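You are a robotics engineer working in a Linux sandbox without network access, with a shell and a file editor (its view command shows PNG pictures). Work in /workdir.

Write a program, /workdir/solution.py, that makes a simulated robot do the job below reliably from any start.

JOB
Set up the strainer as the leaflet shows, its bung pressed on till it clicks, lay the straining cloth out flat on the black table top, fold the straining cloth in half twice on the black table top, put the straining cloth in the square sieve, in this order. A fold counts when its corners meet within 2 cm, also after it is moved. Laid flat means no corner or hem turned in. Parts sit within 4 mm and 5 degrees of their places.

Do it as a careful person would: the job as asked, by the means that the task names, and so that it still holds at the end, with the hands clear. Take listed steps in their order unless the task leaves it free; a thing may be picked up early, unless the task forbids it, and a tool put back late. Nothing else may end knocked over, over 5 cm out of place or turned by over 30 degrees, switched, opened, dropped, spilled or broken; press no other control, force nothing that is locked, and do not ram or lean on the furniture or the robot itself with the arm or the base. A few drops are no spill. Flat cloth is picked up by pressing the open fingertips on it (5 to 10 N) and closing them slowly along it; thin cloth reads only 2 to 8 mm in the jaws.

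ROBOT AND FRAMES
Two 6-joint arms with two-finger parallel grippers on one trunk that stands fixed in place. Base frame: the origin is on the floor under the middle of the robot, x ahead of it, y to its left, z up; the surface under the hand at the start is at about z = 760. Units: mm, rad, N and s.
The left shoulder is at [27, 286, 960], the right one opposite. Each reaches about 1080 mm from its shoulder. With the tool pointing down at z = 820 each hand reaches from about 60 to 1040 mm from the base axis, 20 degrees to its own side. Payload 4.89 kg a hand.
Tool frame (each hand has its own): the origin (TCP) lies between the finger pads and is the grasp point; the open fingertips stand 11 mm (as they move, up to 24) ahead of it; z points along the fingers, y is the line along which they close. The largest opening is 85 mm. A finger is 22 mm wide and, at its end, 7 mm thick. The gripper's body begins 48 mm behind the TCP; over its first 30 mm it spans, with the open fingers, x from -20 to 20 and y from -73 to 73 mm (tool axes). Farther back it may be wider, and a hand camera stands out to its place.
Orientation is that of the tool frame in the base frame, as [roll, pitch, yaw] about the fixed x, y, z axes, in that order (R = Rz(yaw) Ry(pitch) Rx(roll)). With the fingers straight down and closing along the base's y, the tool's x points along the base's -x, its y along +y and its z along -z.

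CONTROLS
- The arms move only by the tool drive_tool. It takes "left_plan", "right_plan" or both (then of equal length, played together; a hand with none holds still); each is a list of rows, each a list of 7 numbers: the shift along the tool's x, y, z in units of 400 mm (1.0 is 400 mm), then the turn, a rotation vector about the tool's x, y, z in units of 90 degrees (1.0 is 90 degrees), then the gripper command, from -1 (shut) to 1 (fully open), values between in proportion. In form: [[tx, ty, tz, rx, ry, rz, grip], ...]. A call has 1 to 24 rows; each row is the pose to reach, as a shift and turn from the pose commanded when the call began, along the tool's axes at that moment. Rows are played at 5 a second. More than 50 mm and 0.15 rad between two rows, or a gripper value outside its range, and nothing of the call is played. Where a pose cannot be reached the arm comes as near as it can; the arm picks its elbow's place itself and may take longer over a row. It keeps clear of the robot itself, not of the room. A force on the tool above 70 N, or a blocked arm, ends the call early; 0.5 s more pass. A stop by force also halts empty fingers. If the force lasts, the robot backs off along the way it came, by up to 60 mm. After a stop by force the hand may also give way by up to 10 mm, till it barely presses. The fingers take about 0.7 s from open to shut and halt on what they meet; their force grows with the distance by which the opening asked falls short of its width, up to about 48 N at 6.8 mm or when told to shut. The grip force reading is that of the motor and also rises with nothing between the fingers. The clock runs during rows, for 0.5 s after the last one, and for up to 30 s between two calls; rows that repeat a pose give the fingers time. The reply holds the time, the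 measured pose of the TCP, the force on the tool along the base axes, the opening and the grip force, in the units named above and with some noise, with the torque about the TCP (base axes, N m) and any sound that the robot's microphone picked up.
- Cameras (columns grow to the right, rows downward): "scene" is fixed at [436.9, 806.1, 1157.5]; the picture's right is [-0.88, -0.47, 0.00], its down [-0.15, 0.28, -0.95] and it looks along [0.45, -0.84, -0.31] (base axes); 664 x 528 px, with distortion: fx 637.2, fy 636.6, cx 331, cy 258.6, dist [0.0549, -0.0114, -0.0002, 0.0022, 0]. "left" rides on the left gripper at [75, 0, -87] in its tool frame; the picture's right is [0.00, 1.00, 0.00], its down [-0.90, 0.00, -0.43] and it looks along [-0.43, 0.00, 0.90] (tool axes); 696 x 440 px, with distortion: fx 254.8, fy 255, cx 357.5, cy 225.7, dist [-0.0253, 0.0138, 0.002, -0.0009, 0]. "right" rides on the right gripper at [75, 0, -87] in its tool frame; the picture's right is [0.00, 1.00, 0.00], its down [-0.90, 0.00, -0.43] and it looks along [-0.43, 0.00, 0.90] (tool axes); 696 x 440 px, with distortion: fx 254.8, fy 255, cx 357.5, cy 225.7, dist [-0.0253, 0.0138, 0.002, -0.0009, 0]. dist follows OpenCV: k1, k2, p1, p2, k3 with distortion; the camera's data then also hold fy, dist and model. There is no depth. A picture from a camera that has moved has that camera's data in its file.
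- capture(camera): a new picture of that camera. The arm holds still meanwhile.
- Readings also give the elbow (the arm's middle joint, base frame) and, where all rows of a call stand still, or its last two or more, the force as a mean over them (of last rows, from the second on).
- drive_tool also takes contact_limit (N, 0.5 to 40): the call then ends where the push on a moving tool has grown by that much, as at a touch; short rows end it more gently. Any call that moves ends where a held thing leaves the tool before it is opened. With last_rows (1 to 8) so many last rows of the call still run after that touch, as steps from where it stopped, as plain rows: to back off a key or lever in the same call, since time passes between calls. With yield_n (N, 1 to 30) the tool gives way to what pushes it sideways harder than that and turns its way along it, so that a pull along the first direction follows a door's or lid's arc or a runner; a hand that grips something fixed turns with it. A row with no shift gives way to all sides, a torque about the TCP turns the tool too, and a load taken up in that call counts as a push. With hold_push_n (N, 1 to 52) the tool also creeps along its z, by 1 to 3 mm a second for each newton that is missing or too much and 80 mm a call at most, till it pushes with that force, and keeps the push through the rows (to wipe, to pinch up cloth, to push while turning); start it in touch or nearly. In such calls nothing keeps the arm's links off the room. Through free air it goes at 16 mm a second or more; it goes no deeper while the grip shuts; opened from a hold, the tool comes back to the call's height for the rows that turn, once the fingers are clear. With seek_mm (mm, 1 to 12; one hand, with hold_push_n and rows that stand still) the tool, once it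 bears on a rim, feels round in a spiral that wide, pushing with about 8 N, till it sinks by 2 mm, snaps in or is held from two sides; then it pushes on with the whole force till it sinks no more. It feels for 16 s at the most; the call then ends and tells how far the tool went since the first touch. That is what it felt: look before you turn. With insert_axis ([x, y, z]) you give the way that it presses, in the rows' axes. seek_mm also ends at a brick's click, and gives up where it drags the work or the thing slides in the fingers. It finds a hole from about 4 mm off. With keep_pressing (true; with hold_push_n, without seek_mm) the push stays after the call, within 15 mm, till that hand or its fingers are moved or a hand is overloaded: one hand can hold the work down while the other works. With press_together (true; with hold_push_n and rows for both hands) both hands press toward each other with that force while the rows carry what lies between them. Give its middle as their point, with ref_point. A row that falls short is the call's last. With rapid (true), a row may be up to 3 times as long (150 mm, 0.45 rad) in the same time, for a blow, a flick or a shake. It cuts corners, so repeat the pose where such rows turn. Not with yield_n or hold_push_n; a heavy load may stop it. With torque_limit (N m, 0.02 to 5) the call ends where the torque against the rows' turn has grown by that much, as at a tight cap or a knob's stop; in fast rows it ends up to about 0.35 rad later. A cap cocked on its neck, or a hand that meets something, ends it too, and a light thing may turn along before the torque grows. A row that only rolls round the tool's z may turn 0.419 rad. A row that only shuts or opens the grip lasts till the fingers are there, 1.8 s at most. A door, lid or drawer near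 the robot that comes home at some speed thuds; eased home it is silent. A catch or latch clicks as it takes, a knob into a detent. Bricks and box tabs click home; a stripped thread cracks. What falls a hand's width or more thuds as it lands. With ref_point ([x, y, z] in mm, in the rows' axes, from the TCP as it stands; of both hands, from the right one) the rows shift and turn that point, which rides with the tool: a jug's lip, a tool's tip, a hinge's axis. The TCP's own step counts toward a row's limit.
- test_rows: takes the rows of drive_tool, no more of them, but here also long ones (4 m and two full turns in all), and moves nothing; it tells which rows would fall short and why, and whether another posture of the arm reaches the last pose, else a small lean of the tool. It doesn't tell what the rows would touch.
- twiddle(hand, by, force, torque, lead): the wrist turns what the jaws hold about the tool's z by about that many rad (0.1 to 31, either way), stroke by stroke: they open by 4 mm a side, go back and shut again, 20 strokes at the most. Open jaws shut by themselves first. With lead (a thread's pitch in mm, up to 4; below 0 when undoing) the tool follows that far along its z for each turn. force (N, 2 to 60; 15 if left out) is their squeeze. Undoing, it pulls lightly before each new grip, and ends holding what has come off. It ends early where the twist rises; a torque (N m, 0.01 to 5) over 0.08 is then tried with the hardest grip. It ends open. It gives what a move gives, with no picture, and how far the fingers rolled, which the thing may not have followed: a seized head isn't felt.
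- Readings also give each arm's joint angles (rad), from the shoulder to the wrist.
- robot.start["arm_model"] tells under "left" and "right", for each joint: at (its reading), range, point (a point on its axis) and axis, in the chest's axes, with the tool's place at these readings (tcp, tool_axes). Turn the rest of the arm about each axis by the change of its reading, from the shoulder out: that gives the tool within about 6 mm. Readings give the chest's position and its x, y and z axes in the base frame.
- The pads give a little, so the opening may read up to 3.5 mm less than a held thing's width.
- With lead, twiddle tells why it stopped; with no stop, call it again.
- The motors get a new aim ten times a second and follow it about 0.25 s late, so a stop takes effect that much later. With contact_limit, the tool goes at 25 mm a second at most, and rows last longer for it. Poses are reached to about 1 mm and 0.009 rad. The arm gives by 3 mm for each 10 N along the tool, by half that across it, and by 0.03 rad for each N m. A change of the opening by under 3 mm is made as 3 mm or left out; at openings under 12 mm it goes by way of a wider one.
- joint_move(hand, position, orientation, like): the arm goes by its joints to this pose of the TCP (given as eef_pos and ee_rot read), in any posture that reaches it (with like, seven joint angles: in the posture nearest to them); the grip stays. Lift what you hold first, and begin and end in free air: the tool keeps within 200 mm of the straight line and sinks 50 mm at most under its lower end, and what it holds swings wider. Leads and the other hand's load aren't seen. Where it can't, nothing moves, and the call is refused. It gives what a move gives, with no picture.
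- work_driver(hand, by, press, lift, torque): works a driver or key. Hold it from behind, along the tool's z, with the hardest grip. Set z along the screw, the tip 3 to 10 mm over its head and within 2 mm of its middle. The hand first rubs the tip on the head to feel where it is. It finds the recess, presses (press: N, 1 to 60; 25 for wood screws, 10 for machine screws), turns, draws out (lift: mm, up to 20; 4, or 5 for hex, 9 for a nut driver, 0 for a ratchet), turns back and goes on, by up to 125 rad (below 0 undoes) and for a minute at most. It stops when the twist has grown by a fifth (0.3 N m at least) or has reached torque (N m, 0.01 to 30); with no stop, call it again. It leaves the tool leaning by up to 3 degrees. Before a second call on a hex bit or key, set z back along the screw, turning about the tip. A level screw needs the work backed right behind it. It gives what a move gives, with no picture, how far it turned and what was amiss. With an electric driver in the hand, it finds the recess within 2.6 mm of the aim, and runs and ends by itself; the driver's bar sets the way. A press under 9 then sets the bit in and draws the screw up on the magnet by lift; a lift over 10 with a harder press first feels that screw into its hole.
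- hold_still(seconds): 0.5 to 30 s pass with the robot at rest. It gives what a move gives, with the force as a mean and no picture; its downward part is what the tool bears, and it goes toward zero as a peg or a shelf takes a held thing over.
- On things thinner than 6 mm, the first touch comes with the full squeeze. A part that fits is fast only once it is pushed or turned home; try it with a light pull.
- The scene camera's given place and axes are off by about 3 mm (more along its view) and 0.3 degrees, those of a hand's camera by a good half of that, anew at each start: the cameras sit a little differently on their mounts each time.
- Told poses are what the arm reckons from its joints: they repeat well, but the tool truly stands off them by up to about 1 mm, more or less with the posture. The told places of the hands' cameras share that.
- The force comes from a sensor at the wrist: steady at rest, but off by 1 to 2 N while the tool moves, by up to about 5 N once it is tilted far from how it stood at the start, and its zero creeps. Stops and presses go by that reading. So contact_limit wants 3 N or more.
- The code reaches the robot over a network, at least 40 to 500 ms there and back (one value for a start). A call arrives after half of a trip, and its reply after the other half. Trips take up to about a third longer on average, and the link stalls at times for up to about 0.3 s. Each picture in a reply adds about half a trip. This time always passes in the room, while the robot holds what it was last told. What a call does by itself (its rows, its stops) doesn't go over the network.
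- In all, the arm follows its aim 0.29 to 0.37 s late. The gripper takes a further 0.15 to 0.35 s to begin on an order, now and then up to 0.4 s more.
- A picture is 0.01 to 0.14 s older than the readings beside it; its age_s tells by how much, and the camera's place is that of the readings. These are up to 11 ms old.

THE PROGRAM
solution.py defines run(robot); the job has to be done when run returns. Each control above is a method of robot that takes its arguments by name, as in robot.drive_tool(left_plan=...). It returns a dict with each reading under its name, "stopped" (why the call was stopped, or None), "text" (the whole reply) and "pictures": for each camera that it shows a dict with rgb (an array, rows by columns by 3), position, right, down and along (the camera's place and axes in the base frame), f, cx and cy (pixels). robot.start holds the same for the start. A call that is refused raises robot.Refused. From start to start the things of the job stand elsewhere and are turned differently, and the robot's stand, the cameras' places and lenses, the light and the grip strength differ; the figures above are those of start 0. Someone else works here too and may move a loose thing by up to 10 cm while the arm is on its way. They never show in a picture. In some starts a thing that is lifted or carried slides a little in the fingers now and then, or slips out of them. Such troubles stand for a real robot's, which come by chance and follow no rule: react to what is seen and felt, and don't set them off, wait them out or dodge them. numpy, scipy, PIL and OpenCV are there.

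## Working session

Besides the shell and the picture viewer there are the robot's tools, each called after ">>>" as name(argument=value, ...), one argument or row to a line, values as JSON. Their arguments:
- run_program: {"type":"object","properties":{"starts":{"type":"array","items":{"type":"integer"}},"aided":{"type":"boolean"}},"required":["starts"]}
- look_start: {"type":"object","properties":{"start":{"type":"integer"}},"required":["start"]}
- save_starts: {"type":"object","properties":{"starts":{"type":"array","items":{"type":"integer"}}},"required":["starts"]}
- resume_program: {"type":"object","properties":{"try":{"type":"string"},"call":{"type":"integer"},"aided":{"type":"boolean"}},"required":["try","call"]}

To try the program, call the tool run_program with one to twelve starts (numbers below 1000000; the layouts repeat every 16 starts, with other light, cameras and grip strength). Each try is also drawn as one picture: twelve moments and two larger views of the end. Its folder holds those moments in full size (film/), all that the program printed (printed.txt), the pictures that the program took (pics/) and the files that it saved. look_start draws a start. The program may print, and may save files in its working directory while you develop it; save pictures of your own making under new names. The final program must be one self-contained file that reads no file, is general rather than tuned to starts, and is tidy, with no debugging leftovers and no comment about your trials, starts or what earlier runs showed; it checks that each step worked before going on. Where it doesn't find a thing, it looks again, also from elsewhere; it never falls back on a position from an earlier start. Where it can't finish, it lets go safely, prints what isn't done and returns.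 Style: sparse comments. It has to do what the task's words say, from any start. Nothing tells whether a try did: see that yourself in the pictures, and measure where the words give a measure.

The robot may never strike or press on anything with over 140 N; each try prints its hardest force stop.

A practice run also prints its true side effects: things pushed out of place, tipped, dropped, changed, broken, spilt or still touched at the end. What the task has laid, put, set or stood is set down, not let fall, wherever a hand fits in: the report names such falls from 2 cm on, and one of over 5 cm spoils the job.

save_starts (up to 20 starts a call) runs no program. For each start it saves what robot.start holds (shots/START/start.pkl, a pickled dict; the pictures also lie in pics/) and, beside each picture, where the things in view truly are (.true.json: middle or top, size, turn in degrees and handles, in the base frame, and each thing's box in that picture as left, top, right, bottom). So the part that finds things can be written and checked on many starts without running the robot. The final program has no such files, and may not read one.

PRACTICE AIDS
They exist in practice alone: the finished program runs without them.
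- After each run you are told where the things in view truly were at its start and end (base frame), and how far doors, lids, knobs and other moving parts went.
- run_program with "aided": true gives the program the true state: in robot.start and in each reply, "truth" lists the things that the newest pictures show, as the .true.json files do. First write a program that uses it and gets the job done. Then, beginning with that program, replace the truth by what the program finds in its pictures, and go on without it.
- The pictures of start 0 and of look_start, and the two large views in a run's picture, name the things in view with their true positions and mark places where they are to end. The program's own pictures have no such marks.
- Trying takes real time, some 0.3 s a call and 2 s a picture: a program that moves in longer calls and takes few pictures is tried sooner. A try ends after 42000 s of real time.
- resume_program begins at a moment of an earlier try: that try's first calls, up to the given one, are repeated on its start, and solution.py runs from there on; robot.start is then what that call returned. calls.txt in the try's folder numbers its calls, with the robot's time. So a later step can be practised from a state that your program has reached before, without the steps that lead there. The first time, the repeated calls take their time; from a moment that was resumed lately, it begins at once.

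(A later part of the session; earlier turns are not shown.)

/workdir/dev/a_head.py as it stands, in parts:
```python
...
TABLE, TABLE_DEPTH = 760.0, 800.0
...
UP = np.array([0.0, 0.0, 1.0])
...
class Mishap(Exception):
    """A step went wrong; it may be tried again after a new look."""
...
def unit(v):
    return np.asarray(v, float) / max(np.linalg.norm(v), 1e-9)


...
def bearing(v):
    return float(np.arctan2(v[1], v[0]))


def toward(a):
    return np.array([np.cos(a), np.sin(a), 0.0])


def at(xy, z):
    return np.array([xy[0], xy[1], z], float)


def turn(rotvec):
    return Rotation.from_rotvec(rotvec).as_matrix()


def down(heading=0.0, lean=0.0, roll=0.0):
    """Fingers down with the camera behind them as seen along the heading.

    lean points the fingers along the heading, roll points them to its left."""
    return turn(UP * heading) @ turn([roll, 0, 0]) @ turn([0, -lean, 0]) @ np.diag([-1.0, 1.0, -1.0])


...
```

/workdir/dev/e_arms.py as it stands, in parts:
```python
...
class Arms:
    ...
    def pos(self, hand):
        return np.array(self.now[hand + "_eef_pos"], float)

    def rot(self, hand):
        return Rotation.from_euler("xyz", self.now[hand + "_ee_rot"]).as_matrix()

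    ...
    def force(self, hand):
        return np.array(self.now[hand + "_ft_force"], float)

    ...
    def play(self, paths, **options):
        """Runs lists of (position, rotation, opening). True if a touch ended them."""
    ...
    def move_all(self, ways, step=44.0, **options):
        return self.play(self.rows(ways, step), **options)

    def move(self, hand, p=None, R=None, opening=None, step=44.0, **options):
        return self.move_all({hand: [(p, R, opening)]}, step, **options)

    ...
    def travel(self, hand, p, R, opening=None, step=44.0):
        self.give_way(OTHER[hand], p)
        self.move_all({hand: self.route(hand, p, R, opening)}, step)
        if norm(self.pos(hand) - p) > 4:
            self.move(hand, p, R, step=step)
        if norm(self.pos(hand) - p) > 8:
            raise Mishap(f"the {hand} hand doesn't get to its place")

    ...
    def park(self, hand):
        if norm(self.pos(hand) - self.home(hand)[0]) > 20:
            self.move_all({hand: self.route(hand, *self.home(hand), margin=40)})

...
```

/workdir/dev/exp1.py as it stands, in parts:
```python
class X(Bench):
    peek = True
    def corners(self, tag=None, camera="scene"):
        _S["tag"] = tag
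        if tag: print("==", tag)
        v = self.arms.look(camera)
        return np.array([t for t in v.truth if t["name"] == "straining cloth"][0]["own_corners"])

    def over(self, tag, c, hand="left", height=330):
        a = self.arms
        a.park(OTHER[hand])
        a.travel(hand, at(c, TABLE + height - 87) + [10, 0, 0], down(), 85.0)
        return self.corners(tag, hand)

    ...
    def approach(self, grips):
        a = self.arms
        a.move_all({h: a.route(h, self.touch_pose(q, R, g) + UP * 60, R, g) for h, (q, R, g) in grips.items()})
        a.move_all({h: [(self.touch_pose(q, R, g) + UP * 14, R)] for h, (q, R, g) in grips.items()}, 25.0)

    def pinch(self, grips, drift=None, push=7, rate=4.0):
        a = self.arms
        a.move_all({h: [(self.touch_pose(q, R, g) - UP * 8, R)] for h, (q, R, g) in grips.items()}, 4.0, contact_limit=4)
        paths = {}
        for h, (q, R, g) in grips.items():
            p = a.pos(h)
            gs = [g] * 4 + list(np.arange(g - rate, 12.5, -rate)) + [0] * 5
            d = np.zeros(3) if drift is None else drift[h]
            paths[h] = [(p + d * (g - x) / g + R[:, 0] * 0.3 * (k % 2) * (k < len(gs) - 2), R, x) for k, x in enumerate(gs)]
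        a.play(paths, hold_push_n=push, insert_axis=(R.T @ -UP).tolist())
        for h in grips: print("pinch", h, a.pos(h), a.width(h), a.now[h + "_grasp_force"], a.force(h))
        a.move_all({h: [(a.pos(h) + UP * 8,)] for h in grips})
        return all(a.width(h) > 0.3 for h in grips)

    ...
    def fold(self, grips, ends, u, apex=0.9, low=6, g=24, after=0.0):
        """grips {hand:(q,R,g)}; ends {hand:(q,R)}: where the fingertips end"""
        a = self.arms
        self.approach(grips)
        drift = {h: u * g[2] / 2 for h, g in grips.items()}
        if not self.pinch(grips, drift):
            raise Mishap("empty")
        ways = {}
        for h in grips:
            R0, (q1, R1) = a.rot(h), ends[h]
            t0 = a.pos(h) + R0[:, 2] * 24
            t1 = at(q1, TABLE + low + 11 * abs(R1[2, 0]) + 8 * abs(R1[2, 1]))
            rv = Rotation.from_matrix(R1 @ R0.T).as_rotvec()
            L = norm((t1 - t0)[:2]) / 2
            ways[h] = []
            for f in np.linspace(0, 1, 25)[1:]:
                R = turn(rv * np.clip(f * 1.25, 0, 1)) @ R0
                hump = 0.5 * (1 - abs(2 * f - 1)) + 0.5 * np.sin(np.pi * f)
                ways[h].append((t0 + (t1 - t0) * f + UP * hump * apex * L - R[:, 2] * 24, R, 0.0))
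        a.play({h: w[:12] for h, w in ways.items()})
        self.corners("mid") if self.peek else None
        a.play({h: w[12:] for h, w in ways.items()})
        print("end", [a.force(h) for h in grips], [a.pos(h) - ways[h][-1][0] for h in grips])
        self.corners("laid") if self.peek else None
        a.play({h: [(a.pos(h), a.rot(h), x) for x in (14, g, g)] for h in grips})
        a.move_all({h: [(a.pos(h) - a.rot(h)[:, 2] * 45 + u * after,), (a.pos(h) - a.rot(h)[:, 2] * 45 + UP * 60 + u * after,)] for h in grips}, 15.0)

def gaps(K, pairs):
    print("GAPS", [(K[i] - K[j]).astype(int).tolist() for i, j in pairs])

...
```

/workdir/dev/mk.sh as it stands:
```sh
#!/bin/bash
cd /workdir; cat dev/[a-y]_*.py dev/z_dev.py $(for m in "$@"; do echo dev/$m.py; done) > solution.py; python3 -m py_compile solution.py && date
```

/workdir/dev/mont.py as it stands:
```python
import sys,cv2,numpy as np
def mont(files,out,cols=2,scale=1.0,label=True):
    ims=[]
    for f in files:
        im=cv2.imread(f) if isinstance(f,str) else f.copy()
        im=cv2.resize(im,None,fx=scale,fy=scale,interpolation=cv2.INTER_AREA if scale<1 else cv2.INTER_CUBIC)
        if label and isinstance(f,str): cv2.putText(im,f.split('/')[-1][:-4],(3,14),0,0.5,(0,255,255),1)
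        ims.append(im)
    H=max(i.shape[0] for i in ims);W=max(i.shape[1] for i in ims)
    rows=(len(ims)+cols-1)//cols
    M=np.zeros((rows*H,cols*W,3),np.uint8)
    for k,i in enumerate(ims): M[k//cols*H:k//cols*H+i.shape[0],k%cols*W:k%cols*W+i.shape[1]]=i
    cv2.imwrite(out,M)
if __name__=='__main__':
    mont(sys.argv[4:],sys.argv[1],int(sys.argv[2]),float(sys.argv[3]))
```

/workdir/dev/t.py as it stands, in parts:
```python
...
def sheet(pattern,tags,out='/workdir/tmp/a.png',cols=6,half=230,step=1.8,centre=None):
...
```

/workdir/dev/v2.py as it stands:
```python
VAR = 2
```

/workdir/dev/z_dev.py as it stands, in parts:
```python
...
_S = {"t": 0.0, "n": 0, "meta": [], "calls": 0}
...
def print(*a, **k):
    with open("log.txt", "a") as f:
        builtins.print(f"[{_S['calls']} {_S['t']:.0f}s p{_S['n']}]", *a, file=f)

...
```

View /workdir/tmp/a.png

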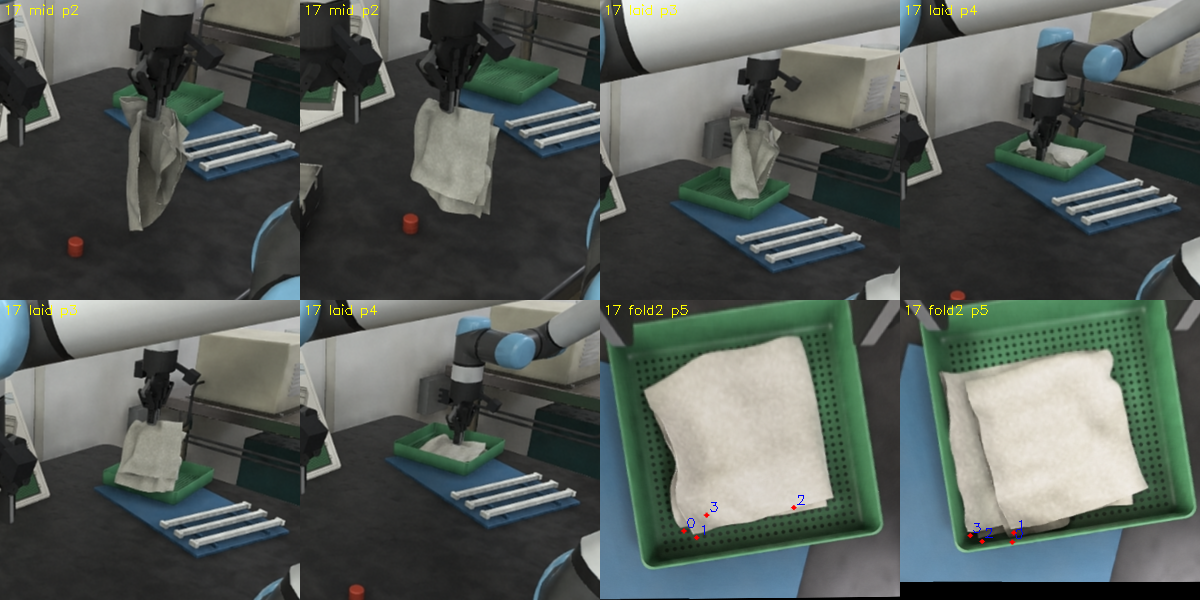

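```bash
cd /workdir
cat > dev/m4.py <<'E'

def main(robot):
    _S["cloth"] = True
    job = X(robot); a = job.arms
    K = job.corners("start")
    a.park("left")
    if VAR == 1:
        o = toward(np.radians(-46)); q = np.array([552., 72, 0]) - o * 26; g = 72; L = 200; half = 112; inset = 26; yaw = np.radians(-36)
    else:
        o = toward(np.radians(-91)); q = np.array([470., 70, 0]) - o * 6; g = 40; L = 150; half = 80; inset = 6; yaw = np.radians(-81)
    R = down(bearing(o))
    grip = {"right": (q, R, g)}
    job.approach(grip)
    if not job.pinch(grip): raise Mishap("empty")
    p = a.pos("right")
    a.move_all({"right": [(p - o * 30 + UP * 60,), (p - o * L * 0.7 + UP * (L + 60),)]}, 15.0)
    job.corners("mid")
    o = toward(yaw); R = down(yaw)
    c = np.array([766., -334, 772])
    a.move("right", c - o * (half - 20) + UP * (L + 60), R, step=25.0)
    job.corners("laid")
    e = c + o * (half - inset)
    a.move_all({"right": [(c - o * (half - 20) + UP * (L + 30),), (e - o * 12 + UP * 55,), (e + UP * 32,)]}, 10.0)
    job.corners("laid")
    a.move("right", a.pos("right") - UP * 15, step=4.0, contact_limit=4)
    p = a.pos("right")
    a.play({"right": [(p + R[:, 0] * 0.3 * (k % 2), R, x) for k, x in enumerate((0, 0, 0, *np.arange(13, 41, 4), 40, 40, 40))]}, hold_push_n=3)
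    a.move("right", a.pos("right") + UP * 80, step=15.0)
    K = job.over("fold2", [756, -334], "right", height=260)
    gaps(K, [(0, 2), (1, 2), (3, 2)])
E
dev/mk.sh exp1 v1 m4
```

```text
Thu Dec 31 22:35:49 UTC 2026
```

>>> resume_program(
  try="021_start17",
  call=173,
  aided=true,
)

```text
start 17: the program ran to its end; ended at 471 s after 19 calls; force stops 0; side effects: none; picture: runs/025_start17/film.png
truly, at the start (base frame, mm): straining pan middle [667.0, 469.0, 790.0], turned -141.0 degrees; support bar middle [472.0, -221.0, 781.0], turned -104.0 degrees; support bar middle [516.0, -232.0, 781.0], turned -104.0 degrees; support bar middle [561.0, -243.0, 781.0], turned -104.0 degrees; square sieve middle [766.0, -334.0, 786.0], turned -81.0 degrees; drain bung middle [481.0, 263.0, 772.0], turned 53.0 degrees; straining cloth middle [673.0, 99.0, 778.0], its own corners [[666.0, 79.0, 761.0], [748.0, 36.0, 774.0], [768.0, 136.0, 761.0], [573.0, 140.0, 761.0]], 28% lying open; black table top top [675.0, 150.0, 760.0], turned 0.0 degrees; square sieve top [766.0, -334.0, 772.0], turned -81.0 degrees; sieve board middle [635.0, -261.0, 768.0], turned -104.0 degrees; aluminium guide bar middle [700.0, 680.0, 769.0], turned -2.0 degrees
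truly, at the end (base frame, mm): straining pan middle [667.0, 469.0, 790.0], turned -141.0 degrees; support bar middle [472.0, -221.0, 781.0], turned -104.0 degrees; support bar middle [516.0, -232.0, 781.0], turned -104.0 degrees; support bar middle [561.0, -243.0, 781.0], turned -104.0 degrees; square sieve middle [766.0, -334.0, 786.0], turned -81.0 degrees; drain bung middle [481.0, 263.0, 772.0], turned 53.0 degrees; straining cloth middle [773.0, -328.0, 783.0], its own corners [[697.0, -272.0, 778.0], [685.0, -301.0, 785.0], [686.0, -269.0, 775.0], [684.0, -282.0, 784.0]], 22% lying open; black table top top [675.0, 150.0, 760.0], turned 0.0 degrees; square sieve top [766.0, -334.0, 772.0], turned -81.0 degrees; sieve board middle [635.0, -261.0, 768.0], turned -104.0 degrees; aluminium guide bar middle [700.0, 680.0, 769.0], turned -2.0 degrees
```

```bash
cd /workdir; dev/mk.sh exp1 v2 m4
```

```text
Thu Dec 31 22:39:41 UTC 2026
```

>>> resume_program(
  try="021_start17",
  call=173,
  aided=true,
)

```text
start 17: the program ran to its end; ended at 450 s after 18 calls; force stops 0; side effects: none; picture: runs/026_start17/film.png
truly, at the start (base frame, mm): straining pan middle [667.0, 469.0, 790.0], turned -141.0 degrees; support bar middle [472.0, -221.0, 781.0], turned -104.0 degrees; support bar middle [516.0, -232.0, 781.0], turned -104.0 degrees; support bar middle [561.0, -243.0, 781.0], turned -104.0 degrees; square sieve middle [766.0, -334.0, 786.0], turned -81.0 degrees; drain bung middle [481.0, 263.0, 772.0], turned 53.0 degrees; straining cloth middle [673.0, 99.0, 778.0], its own corners [[666.0, 79.0, 761.0], [748.0, 36.0, 774.0], [768.0, 136.0, 761.0], [573.0, 140.0, 761.0]], 28% lying open; black table top top [675.0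, 150.0, 760.0], turned 0.0 degrees; square sieve top [766.0, -334.0, 772.0], turned -81.0 degrees; sieve board middle [635.0, -261.0, 768.0], turned -104.0 degrees; aluminium guide bar middle [700.0, 680.0, 769.0], turned -2.0 degrees
truly, at the end (base frame, mm): straining pan middle [667.0, 469.0, 790.0], turned -141.0 degrees; support bar middle [472.0, -221.0, 781.0], turned -104.0 degrees; support bar middle [516.0, -232.0, 781.0], turned -104.0 degrees; support bar middle [561.0, -243.0, 781.0], turned -104.0 degrees; square sieve middle [766.0, -334.0, 786.0], turned -81.0 degrees; drain bung middle [481.0, 263.0, 772.0], turned 53.0 degrees; straining cloth middle [745.0, -287.0, 789.0], its own corners [[746.0, -162.0, 773.0], [685.0, -312.0, 789.0], [734.0, -249.0, 775.0], [741.0, -158.0, 780.0]], 26% lying open; black table top top [675.0, 150.0, 760.0], turned 0.0 degrees; square sieve top [766.0, -334.0, 772.0], turned -81.0 degrees; sieve board middle [635.0, -261.0, 768.0], turned -104.0 degrees; aluminium guide bar middle [700.0, 680.0, 769.0], turned -2.0 degrees
```

```bash
cd /workdir; for r in 025 026; do cat runs/${r}_start17/log.txt | grep -v -e == -e ' end ' | cut -c1-130 | tail -n +2 | head -8; done; python3 -c "
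exec(open('dev/t.py').read())
sheet('02[56]_*',['mid','laid','fold2'],cols=4,step=1.0,half=150)"
```

```text
[6 441s p1] pinch right [534.4  90.6 784.7] 3.1 8.7 [-0.6 -1.2  7.5]
[9 447s p2]    truth [[396, 271, 893], [366, 263, 911], [404, 258, 864], [389, 265, 874]] 1060.0 0.11 [35 60 19 21]
[11 452s p3]    truth [[639, -204, 875], [606, -215, 895], [649, -217, 845], [632, -215, 855]] 1041.0 0.12 [40 65 19 23]
[14 460s p4]    truth [[698, -272, 778], [684, -302, 786], [688, -267, 776], [683, -281, 784]] 817.0 0.2 [34 36 16 18]
[19 470s p5]    truth [[697, -272, 778], [685, -301, 785], [686, -269, 775], [684, -282, 784]] 811.0 0.22 [32 33 15 17]
[19 470s p5] GAPS [[11, -3, 3], [-1, -32, 10], [-2, -13, 9]]
[6 422s p1] pinch right [470.5  76.6 786.7] 1.7 49.0 [-0.2  0.   6.4]
[9 428s p2]    truth [[462, 246, 762], [414, 225, 882], [439, 142, 811], [499, 214, 769]] 993.0 0.12 [130 112 102  49]
[11 433s p3]    truth [[720, -127, 774], [695, -247, 861], [740, -225, 798], [716, -134, 771]] 974.0 0.16 [150  80  97   8]
[13 439s p4]    truth [[746, -162, 773], [688, -318, 791], [737, -252, 775], [741, -158, 780]] 819.0 0.26 [167  83  94   9]
[18 450s p5]    truth [[746, -162, 773], [685, -312, 789], [734, -249, 775], [741, -158, 780]] 820.0 0.26 [162  81  91   9]
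[18 450s p5] GAPS [[12, 87, -2], [-49, -63, 14], [7, 91, 5]]
```

View /workdir/tmp/a.png

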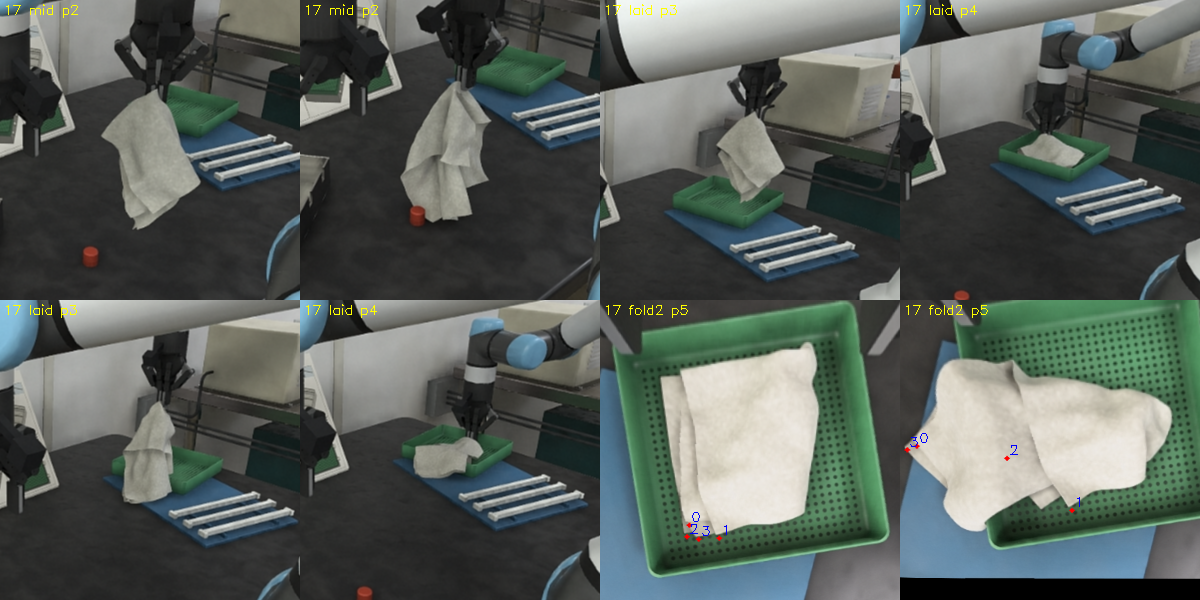

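```bash
cd /workdir
cat > dev/m4.py <<'E'

def main(robot):
    _S["cloth"] = True
    job = X(robot); a = job.arms
    K = job.corners("start")
    a.park("left")
    R = down(0)
    for x in (408, 470, 530):
        a.travel("right", [x, 175, TABLE + 24 + 40], R, 0.0)
        if VAR == 1:
            a.move("right", [x, 175, TABLE + 24 + 10], step=10.0, contact_limit=4)
            print("sweep from", a.pos("right"), a.force("right"))
            a.move("right", a.pos("right") + [0, 58, 0], step=6.0)
        else:
            a.move("right", [x, 195, TABLE + 24 + 30], step=10.0)
            a.move("right", [x, 195, TABLE + 24], step=4.0, contact_limit=3)
            p = a.pos("right")
            print("wipe from", a.pos("right"), a.force("right"))
            a.play({"right": [(p + [0, y, 0], R, 0.0) for y in np.arange(0, 31, 3.)]}, hold_push_n=2)
        a.move("right", a.pos("right") + UP * 40, step=20.0)
        K = job.corners("s")
    a.move("right", [470, 140, TABLE + 180], R, 85.0)
    K = job.corners("fold2", "right")
    if VAR == 1:
        o = toward(np.radians(-46)); q = np.array([552., 72, 0]) - o * 24; g = 68; L = 200; half = 112; inset = 24; yaw = np.radians(-36); R = down(bearing(o)); flip = 0
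    else:
        o = toward(np.radians(134)); q = K.mean(0) - o * 28; g = 76; L = 200; half = 112; inset = 28; yaw = np.radians(144); R = down(bearing(-o)); flip = np.pi
    grip = {"right": (q, R, g)}
    job.approach(grip)
    if not job.pinch(grip): raise Mishap("empty")
    p = a.pos("right")
    a.move_all({"right": [(p - o * 30 + UP * 60,), (p - o * L * 0.7 + UP * (L + 60),)]}, 15.0)
    job.corners("mid")
    o = toward(yaw); R = down(yaw - flip)
    c = np.array([766., -334, 772])
    a.move("right", c - o * (half - 20) + UP * (L + 60), R, step=25.0)
    e = c + o * (half - inset)
    a.move_all({"right": [(c - o * (half - 20) + UP * (L + 30),), (e - o * 12 + UP * 55,), (e + UP * 32,)]}, 10.0)
    job.corners("laid")
    a.move("right", a.pos("right") - UP * 15, step=4.0, contact_limit=4)
    p = a.pos("right")
    a.play({"right": [(p + R[:, 0] * 0.3 * (k % 2), R, x) for k, x in enumerate((0, 0, 0, *np.arange(13, 46, 4), 46, 46, 46))]}, hold_push_n=3)
    a.move("right", a.pos("right") + UP * 80, step=15.0)
    K = job.over("fold2", [756, -334], "right", height=260)
    gaps(K, [(0, 2), (1, 2), (3, 2)])
E
dev/mk.sh exp1 v1 m4
```

```text
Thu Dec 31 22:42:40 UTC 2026
```

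>>> resume_program(
  try="021_start17",
  call=173,
  aided=true,
)

```text
start 17: the program ran to its end; ended at 483 s after 35 calls; force stops 0; side effects: none; picture: runs/027_start17/film.png
truly, at the start (base frame, mm): straining pan middle [667.0, 469.0, 790.0], turned -141.0 degrees; support bar middle [472.0, -221.0, 781.0], turned -104.0 degrees; support bar middle [516.0, -232.0, 781.0], turned -104.0 degrees; support bar middle [561.0, -243.0, 781.0], turned -104.0 degrees; square sieve middle [766.0, -334.0, 786.0], turned -81.0 degrees; drain bung middle [481.0, 263.0, 772.0], turned 53.0 degrees; straining cloth middle [673.0, 99.0, 778.0], its own corners [[666.0, 79.0, 761.0], [748.0, 36.0, 774.0], [768.0, 136.0, 761.0], [573.0, 140.0, 761.0]], 28% lying open; black table top top [675.0, 150.0, 760.0], turned 0.0 degrees; square sieve top [766.0, -334.0, 772.0], turned -81.0 degrees; sieve board middle [635.0, -261.0, 768.0], turned -104.0 degrees; aluminium guide bar middle [700.0, 680.0, 769.0], turned -2.0 degrees
truly, at the end (base frame, mm): straining pan middle [667.0, 469.0, 790.0], turned -141.0 degrees; support bar middle [472.0, -221.0, 781.0], turned -104.0 degrees; support bar middle [516.0, -232.0, 781.0], turned -104.0 degrees; support bar middle [561.0, -243.0, 781.0], turned -104.0 degrees; square sieve middle [766.0, -334.0, 786.0], turned -81.0 degrees; drain bung middle [481.0, 263.0, 772.0], turned 53.0 degrees; straining cloth middle [752.0, -311.0, 778.0], its own corners [[687.0, -245.0, 800.0], [682.0, -256.0, 801.0], [680.0, -246.0, 792.0], [678.0, -250.0, 798.0]], 25% lying open; black table top top [675.0, 150.0, 760.0], turned 0.0 degrees; square sieve top [766.0, -334.0, 772.0], turned -81.0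 degrees; sieve board middle [635.0, -261.0, 768.0], turned -104.0 degrees; aluminium guide bar middle [700.0, 680.0, 769.0], turned -2.0 degrees
```

```bash
cd /workdir; dev/mk.sh exp1 v2 m4
```

```text
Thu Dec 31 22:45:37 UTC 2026
```

>>> resume_program(
  try="021_start17",
  call=173,
  aided=true,
)

```text
start 17: the program ran to its end; ended at 491 s after 39 calls; force stops 0; side effects: none; picture: runs/028_start17/film.png
truly, at the start (base frame, mm): straining pan middle [667.0, 469.0, 790.0], turned -141.0 degrees; support bar middle [472.0, -221.0, 781.0], turned -104.0 degrees; support bar middle [516.0, -232.0, 781.0], turned -104.0 degrees; support bar middle [561.0, -243.0, 781.0], turned -104.0 degrees; square sieve middle [766.0, -334.0, 786.0], turned -81.0 degrees; drain bung middle [481.0, 263.0, 772.0], turned 53.0 degrees; straining cloth middle [673.0, 99.0, 778.0], its own corners [[666.0, 79.0, 761.0], [748.0, 36.0, 774.0], [768.0, 136.0, 761.0], [573.0, 140.0, 761.0]], 28% lying open; black table top top [675.0, 150.0, 760.0], turned 0.0 degrees; square sieve top [766.0, -334.0, 772.0], turned -81.0 degrees; sieve board middle [635.0, -261.0, 768.0], turned -104.0 degrees; aluminium guide bar middle [700.0, 680.0, 769.0], turned -2.0 degrees
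truly, at the end (base frame, mm): straining pan middle [667.0, 469.0, 790.0], turned -141.0 degrees; support bar middle [472.0, -221.0, 781.0], turned -104.0 degrees; support bar middle [516.0, -232.0, 781.0], turned -104.0 degrees; support bar middle [561.0, -243.0, 781.0], turned -104.0 degrees; square sieve middle [766.0, -334.0, 786.0], turned -81.0 degrees; drain bung middle [475.0, 298.0, 772.0], turned 31.0 degrees; straining cloth middle [757.0, -320.0, 786.0], its own corners [[676.0, -263.0, 798.0], [676.0, -269.0, 800.0], [682.0, -266.0, 785.0], [682.0, -266.0, 797.0]], 19% lying open; black table top top [675.0, 150.0, 760.0], turned 0.0 degrees; square sieve top [766.0, -334.0, 772.0], turned -81.0 degrees; sieve board middle [635.0, -261.0, 768.0], turned -104.0 degrees; aluminium guide bar middle [700.0, 680.0, 769.0], turned -2.0 degrees
```

```bash
cd /workdir; for r in 027 028; do cat runs/${r}_start17/log.txt | grep -v -e == -e ' end ' | cut -c1-130 | head -14; done; python3 -c "
exec(open('dev/t.py').read())
sheet('02[78]_*',['fold2','mid'],cols=6,step=1.1,half=140)"
```

```text
[1 0s p1]    truth [[399, 229, 767], [394, 214, 785], [400, 233, 762], [392, 228, 770]] 787.0 0.26 [23 30 12  7]
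[4 417s p1] sweep from [409.  174.6 793.8] [-0.3 -0.4 -0.3]
[7 421s p2]    truth [[401, 255, 766], [394, 247, 782], [405, 257, 761], [395, 255, 767]] 782.0 0.25 [19 25 11  6]
[9 425s p2] sweep from [470.3 175.3 794.1] [ 0.1 -0.4  0. ]
[12 429s p3]    truth [[401, 255, 766], [394, 247, 782], [405, 257, 761], [395, 255, 767]] 783.0 0.25 [19 25 11  6]
[14 433s p3] sweep from [529.8 175.1 793.5] [ 0.5 -0.1  0. ]
[17 437s p4]    truth [[398, 256, 766], [391, 247, 782], [402, 257, 761], [393, 256, 767]] 782.0 0.26 [19 25 10  5]
[19 439s p5]    truth [[398, 256, 766], [391, 247, 782], [402, 257, 761], [393, 256, 767]] 782.0 0.26 [19 25 10  5]
[23 453s p5] pinch right [534.8  90.1 784.6] 1.7 49.0 [-2.3  0.4  8. ]
[26 459s p6]    truth [[403, 249, 851], [386, 266, 861], [412, 240, 828], [400, 250, 844]] 1042.0 0.11 [26 49 22  7]
[30 473s p7]    truth [[688, -244, 804], [683, -257, 807], [680, -246, 796], [679, -251, 803]] 807.0 0.24 [14 15  8 11]
[35 483s p8]    truth [[687, -245, 800], [682, -256, 801], [680, -246, 792], [678, -250, 798]] 801.0 0.25 [12 13  7 10]
[35 483s p8] GAPS [[7, 1, 8], [2, -10, 9], [-2, -4, 6]]
[1 0s p1]    truth [[399, 229, 767], [394, 214, 785], [400, 233, 762], [392, 228, 770]] 787.0 0.26 [23 30 12  7]
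[5 419s p1] wipe from [408.4 195.5 787.8] [ 0.1 -0.5  1.6]
[8 423s p2]    truth [[400, 259, 766], [396, 246, 782], [402, 261, 761], [392, 258, 768]] 785.0 0.26 [21 26 12  8]
[11 429s p2] wipe from [470.1 195.4 786.9] [ 0.2 -0.7  1.1]
[14 433s p3]    truth [[399, 287, 766], [395, 274, 782], [401, 290, 761], [392, 286, 768]] 786.0 0.25 [21 27 12  7]
[17 439s p3] wipe from [529.8 195.1 786.8] [ 0.3 -0.7  1.3]
[20 443s p4]    truth [[390, 292, 765], [386, 280, 780], [394, 294, 761], [384, 291, 765]] 782.0 0.25 [19 24 11  6]
[22 445s p5]    truth [[390, 292, 765], [386, 280, 780], [394, 294, 761], [384, 291, 765]] 782.0 0.25 [19 24 11  6]
[26 460s p5] pinch right [408.5 270.  786.6] 3.6 48.7 [0.2 0.6 6.4]
[29 466s p6]    truth [[489, 182, 1061], [492, 179, 1064], [495, 179, 1046], [494, 178, 1058]] 1070.0 0.13 [ 5 18 12  7]
[34 481s p7]    truth [[679, -274, 813], [682, -276, 816], [685, -275, 798], [685, -277, 810]] 823.0 0.17 [ 4 18 12  7]
[39 491s p8]    truth [[676, -263, 798], [676, -269, 800], [682, -266, 785], [682, -266, 797]] 812.0 0.19 [ 6 16 12  6]
[39 491s p8] GAPS [[-6, 3, 13], [-6, -3, 15], [0, 0, 12]]
```

View /workdir/tmp/a.png

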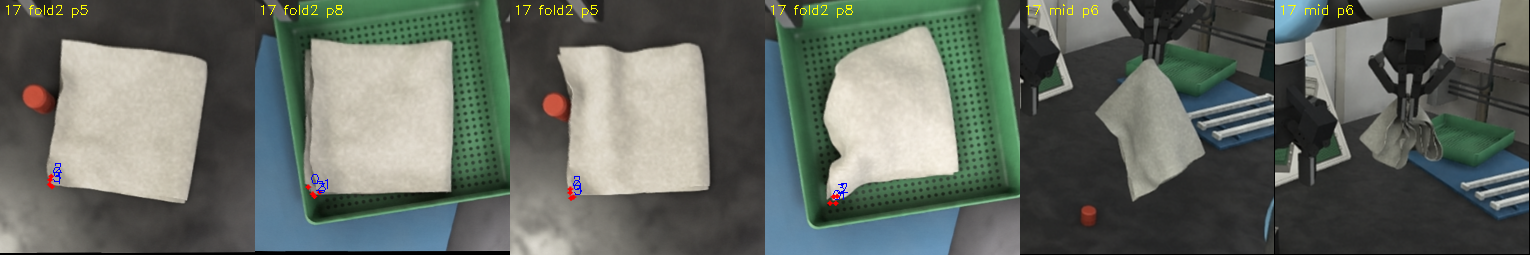

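```bash
cd /workdir
python3 - <<'E'
s=open('dev/exp1.py').read()
s=s.replace("list(np.arange(g - rate, 12.5, -rate)) + [0] * 5","list(np.arange(g - rate, 12.5, -rate)) + [self.shut] * 5").replace("    peek = True\n","    peek = True\n    shut = 0.0\n")
s=s.replace("R[:, 2] * 24, R, 0.0))","R[:, 2] * 24, R, self.shut))")
open('dev/exp1.py','w').write(s)
E
cat > dev/m3.py <<'E'

def pat(job, h, q, force):
    a = job.arms
    a.travel(h, at(q, TABLE + 24 + 40), down(), 0.0)
    a.move(h, at(q, TABLE + 20), step=5.0, contact_limit=3)
    a.play({h: [(a.pos(h), a.rot(h), 0.0)] * 12}, hold_push_n=force)
    a.move(h, a.pos(h) + UP * 50, step=15.0)

def main(robot):
    _S["cloth"] = True
    job = X(robot); a = job.arms
    K = job.corners("start")
    a.park("left")
    lean, g, job.shut = {1: (0.5, 60, 0.0), 2: (0.85, 38, 0.0), 3: (0.5, 38, 4.0)}[VAR]
    A, B = (K[0] + K[1]) / 2, (K[2] + K[3]) / 2
    u = unit((B - A) * [1, 1, 0]); axis = np.cross(-u, UP); w = np.cross(u, UP)
    A = A + u * min(0, (K[0] - A) @ u, (K[1] - A) @ u)
    along = 72
    R = down(bearing(w))
    job.fold({"right": (A + u * (g / 2 - 4) + w * along, R, g)}, {"right": (B - u * (g - 7) + w * along, turn(axis * lean) @ R)}, u, apex=0.85, low=10)
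    a.move("right", [470, 140, TABLE + 180], R, 85.0)
    K = job.corners("fold2", "right")
    pat(job, "right", K[1] + w * 12 - u * 10, 20)
    K = job.corners("s")
E
dev/mk.sh exp1 v1 m3
```

```text
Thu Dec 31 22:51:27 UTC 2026
```

>>> resume_program(
  try="020_start17",
  call=157,
  aided=true,
)

```text
start 17: the program ran to its end; ended at 414 s after 20 calls; force stops 0; side effects: none; picture: runs/029_start17/film.png
truly, at the start (base frame, mm): straining pan middle [667.0, 469.0, 790.0], turned -141.0 degrees; support bar middle [472.0, -221.0, 781.0], turned -104.0 degrees; support bar middle [516.0, -232.0, 781.0], turned -104.0 degrees; support bar middle [561.0, -243.0, 781.0], turned -104.0 degrees; square sieve middle [766.0, -334.0, 786.0], turned -81.0 degrees; drain bung middle [481.0, 263.0, 772.0], turned 53.0 degrees; straining cloth middle [673.0, 99.0, 778.0], its own corners [[666.0, 79.0, 761.0], [748.0, 36.0, 774.0], [768.0, 136.0, 761.0], [573.0, 140.0, 761.0]], 28% lying open; black table top top [675.0, 150.0, 760.0], turned 0.0 degrees; square sieve top [766.0, -334.0, 772.0], turned -81.0 degrees; sieve board middle [635.0, -261.0, 768.0], turned -104.0 degrees; aluminium guide bar middle [700.0, 680.0, 769.0], turned -2.0 degrees
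truly, at the end (base frame, mm): straining pan middle [667.0, 469.0, 790.0], turned -141.0 degrees; support bar middle [472.0, -221.0, 781.0], turned -104.0 degrees; support bar middle [516.0, -232.0, 781.0], turned -104.0 degrees; support bar middle [561.0, -243.0, 781.0], turned -104.0 degrees; square sieve middle [766.0, -334.0, 786.0], turned -81.0 degrees; drain bung middle [481.0, 263.0, 772.0], turned 53.0 degrees; straining cloth middle [465.0, 151.0, 765.0], its own corners [[433.0, 210.0, 764.0], [393.0, 157.0, 770.0], [400.0, 232.0, 764.0], [394.0, 224.0, 775.0]], 25% lying open; black table top top [675.0, 150.0, 760.0], turned 0.0 degrees; aluminium guide bar middle [700.0, 680.0, 769.0], turned -2.0 degrees
```

```bash
cd /workdir; dev/mk.sh exp1 v2 m3
```

```text
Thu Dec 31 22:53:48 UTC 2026
```

>>> resume_program(
  try="020_start17",
  call=157,
  aided=true,
)

```text
start 17: the program ran to its end; ended at 396 s after 10 calls; force stops 0; side effects: st cloth is still touched; picture: runs/030_start17/film.png
truly, at the start (base frame, mm): straining pan middle [667.0, 469.0, 790.0], turned -141.0 degrees; support bar middle [472.0, -221.0, 781.0], turned -104.0 degrees; support bar middle [516.0, -232.0, 781.0], turned -104.0 degrees; support bar middle [561.0, -243.0, 781.0], turned -104.0 degrees; square sieve middle [766.0, -334.0, 786.0], turned -81.0 degrees; drain bung middle [481.0, 263.0, 772.0], turned 53.0 degrees; straining cloth middle [673.0, 99.0, 778.0], its own corners [[666.0, 79.0, 761.0], [748.0, 36.0, 774.0], [768.0, 136.0, 761.0], [573.0, 140.0, 761.0]], 28% lying open; black table top top [675.0, 150.0, 760.0], turned 0.0 degrees; square sieve top [766.0, -334.0, 772.0], turned -81.0 degrees; sieve board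 middle [635.0, -261.0, 768.0], turned -104.0 degrees; aluminium guide bar middle [700.0, 680.0, 769.0], turned -2.0 degrees
truly, at the end (base frame, mm): straining pan middle [667.0, 469.0, 790.0], turned -141.0 degrees; support bar middle [472.0, -221.0, 781.0], turned -104.0 degrees; support bar middle [516.0, -232.0, 781.0], turned -104.0 degrees; support bar middle [561.0, -243.0, 781.0], turned -104.0 degrees; square sieve middle [766.0, -334.0, 786.0], turned -81.0 degrees; drain bung middle [481.0, 263.0, 772.0], turned 53.0 degrees; straining cloth middle [465.0, 143.0, 770.0], its own corners [[397.0, 191.0, 797.0], [397.0, 166.0, 792.0], [400.0, 230.0, 765.0], [399.0, 222.0, 778.0]], 26% lying open; black table top top [675.0, 150.0, 760.0], turned 0.0 degrees; aluminium guide bar middle [700.0, 680.0, 769.0], turned -2.0 degrees
<run_path>.Mishap: the right hand can't get there
```

```bash
cd /workdir; for r in 029 030; do cat runs/${r}_start17/log.txt | grep -v -e == -e ' end ' | cut -c1-130 | tail -n +2| head -14; done; python3 -c "
exec(open('dev/t.py').read())
sheet('0[23][90]_*',['laid','fold2'],cols=6,step=1.0,half=130)"
```

```text
[6 390s p1] pinch right [459.5 -25.5 785.9] 2.3 48.8 [-0.7 -2.1  6.9]
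[9 394s p2]    truth [[438, 104, 880], [394, 54, 843], [400, 231, 765], [399, 222, 778]] 889.0 0.28 [ 76 193  15 160]
[11 397s p3]    truth [[441, 207, 769], [393, 156, 774], [400, 232, 765], [400, 224, 778]] 797.0 0.25 [70 76 15 45]
[15 404s p4]    truth [[436, 208, 762], [394, 157, 777], [400, 232, 765], [400, 224, 778]] 787.0 0.25 [67 76 15 42]
[20 414s p5]    truth [[433, 210, 764], [393, 157, 770], [400, 232, 764], [394, 224, 775]] 788.0 0.25 [66 75 14 42]
[6 389s p1] pinch right [458.9 -48.9 785.9] 4.8 10.3 [ 0.2 -1.8  7.3]
[9 393s p2]    truth [[393, 87, 869], [402, 80, 844], [400, 230, 765], [399, 221, 778]] 888.0 0.27 [ 27 169  15 162]
[10 396s p2] Traceback (most recent call last):
  File "solution.py", line 1456, in run
    main(Spy(robot))
    ~~~~^^^^^^^^^^^^
  File "solution.py", line 1635, in main
    job.fold({"right": (A + u * (g / 2 - 4) + w * along, R, g)}, {"right": (B - u * (g - 7) + w * along, turn(axis * lean) @ R)}, 
    ~~~~~~~~^^^^^^^^^^^^^^^^^^^^^^^^^^^^^^^^^^^^^^^^^^^^^^^^^^^^^^^^^^^^^^^^^^^^^^^^^^^^^^^^^^^^^^^^^^^^^^^^^^^^^^^^^^^^^^^^^^^^^^
  File "solution.py", line 1604, in fold
    a.play({h: w[12:] for h, w in ways.items()})
    ~~~~~~^^^^^^^^^^^^^^^^^^^^^^^^^^^^^^^^^^^^^^
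  File "solution.py", line 731, in play
    raise Mishap(f"the {hand} hand can't get there")
```

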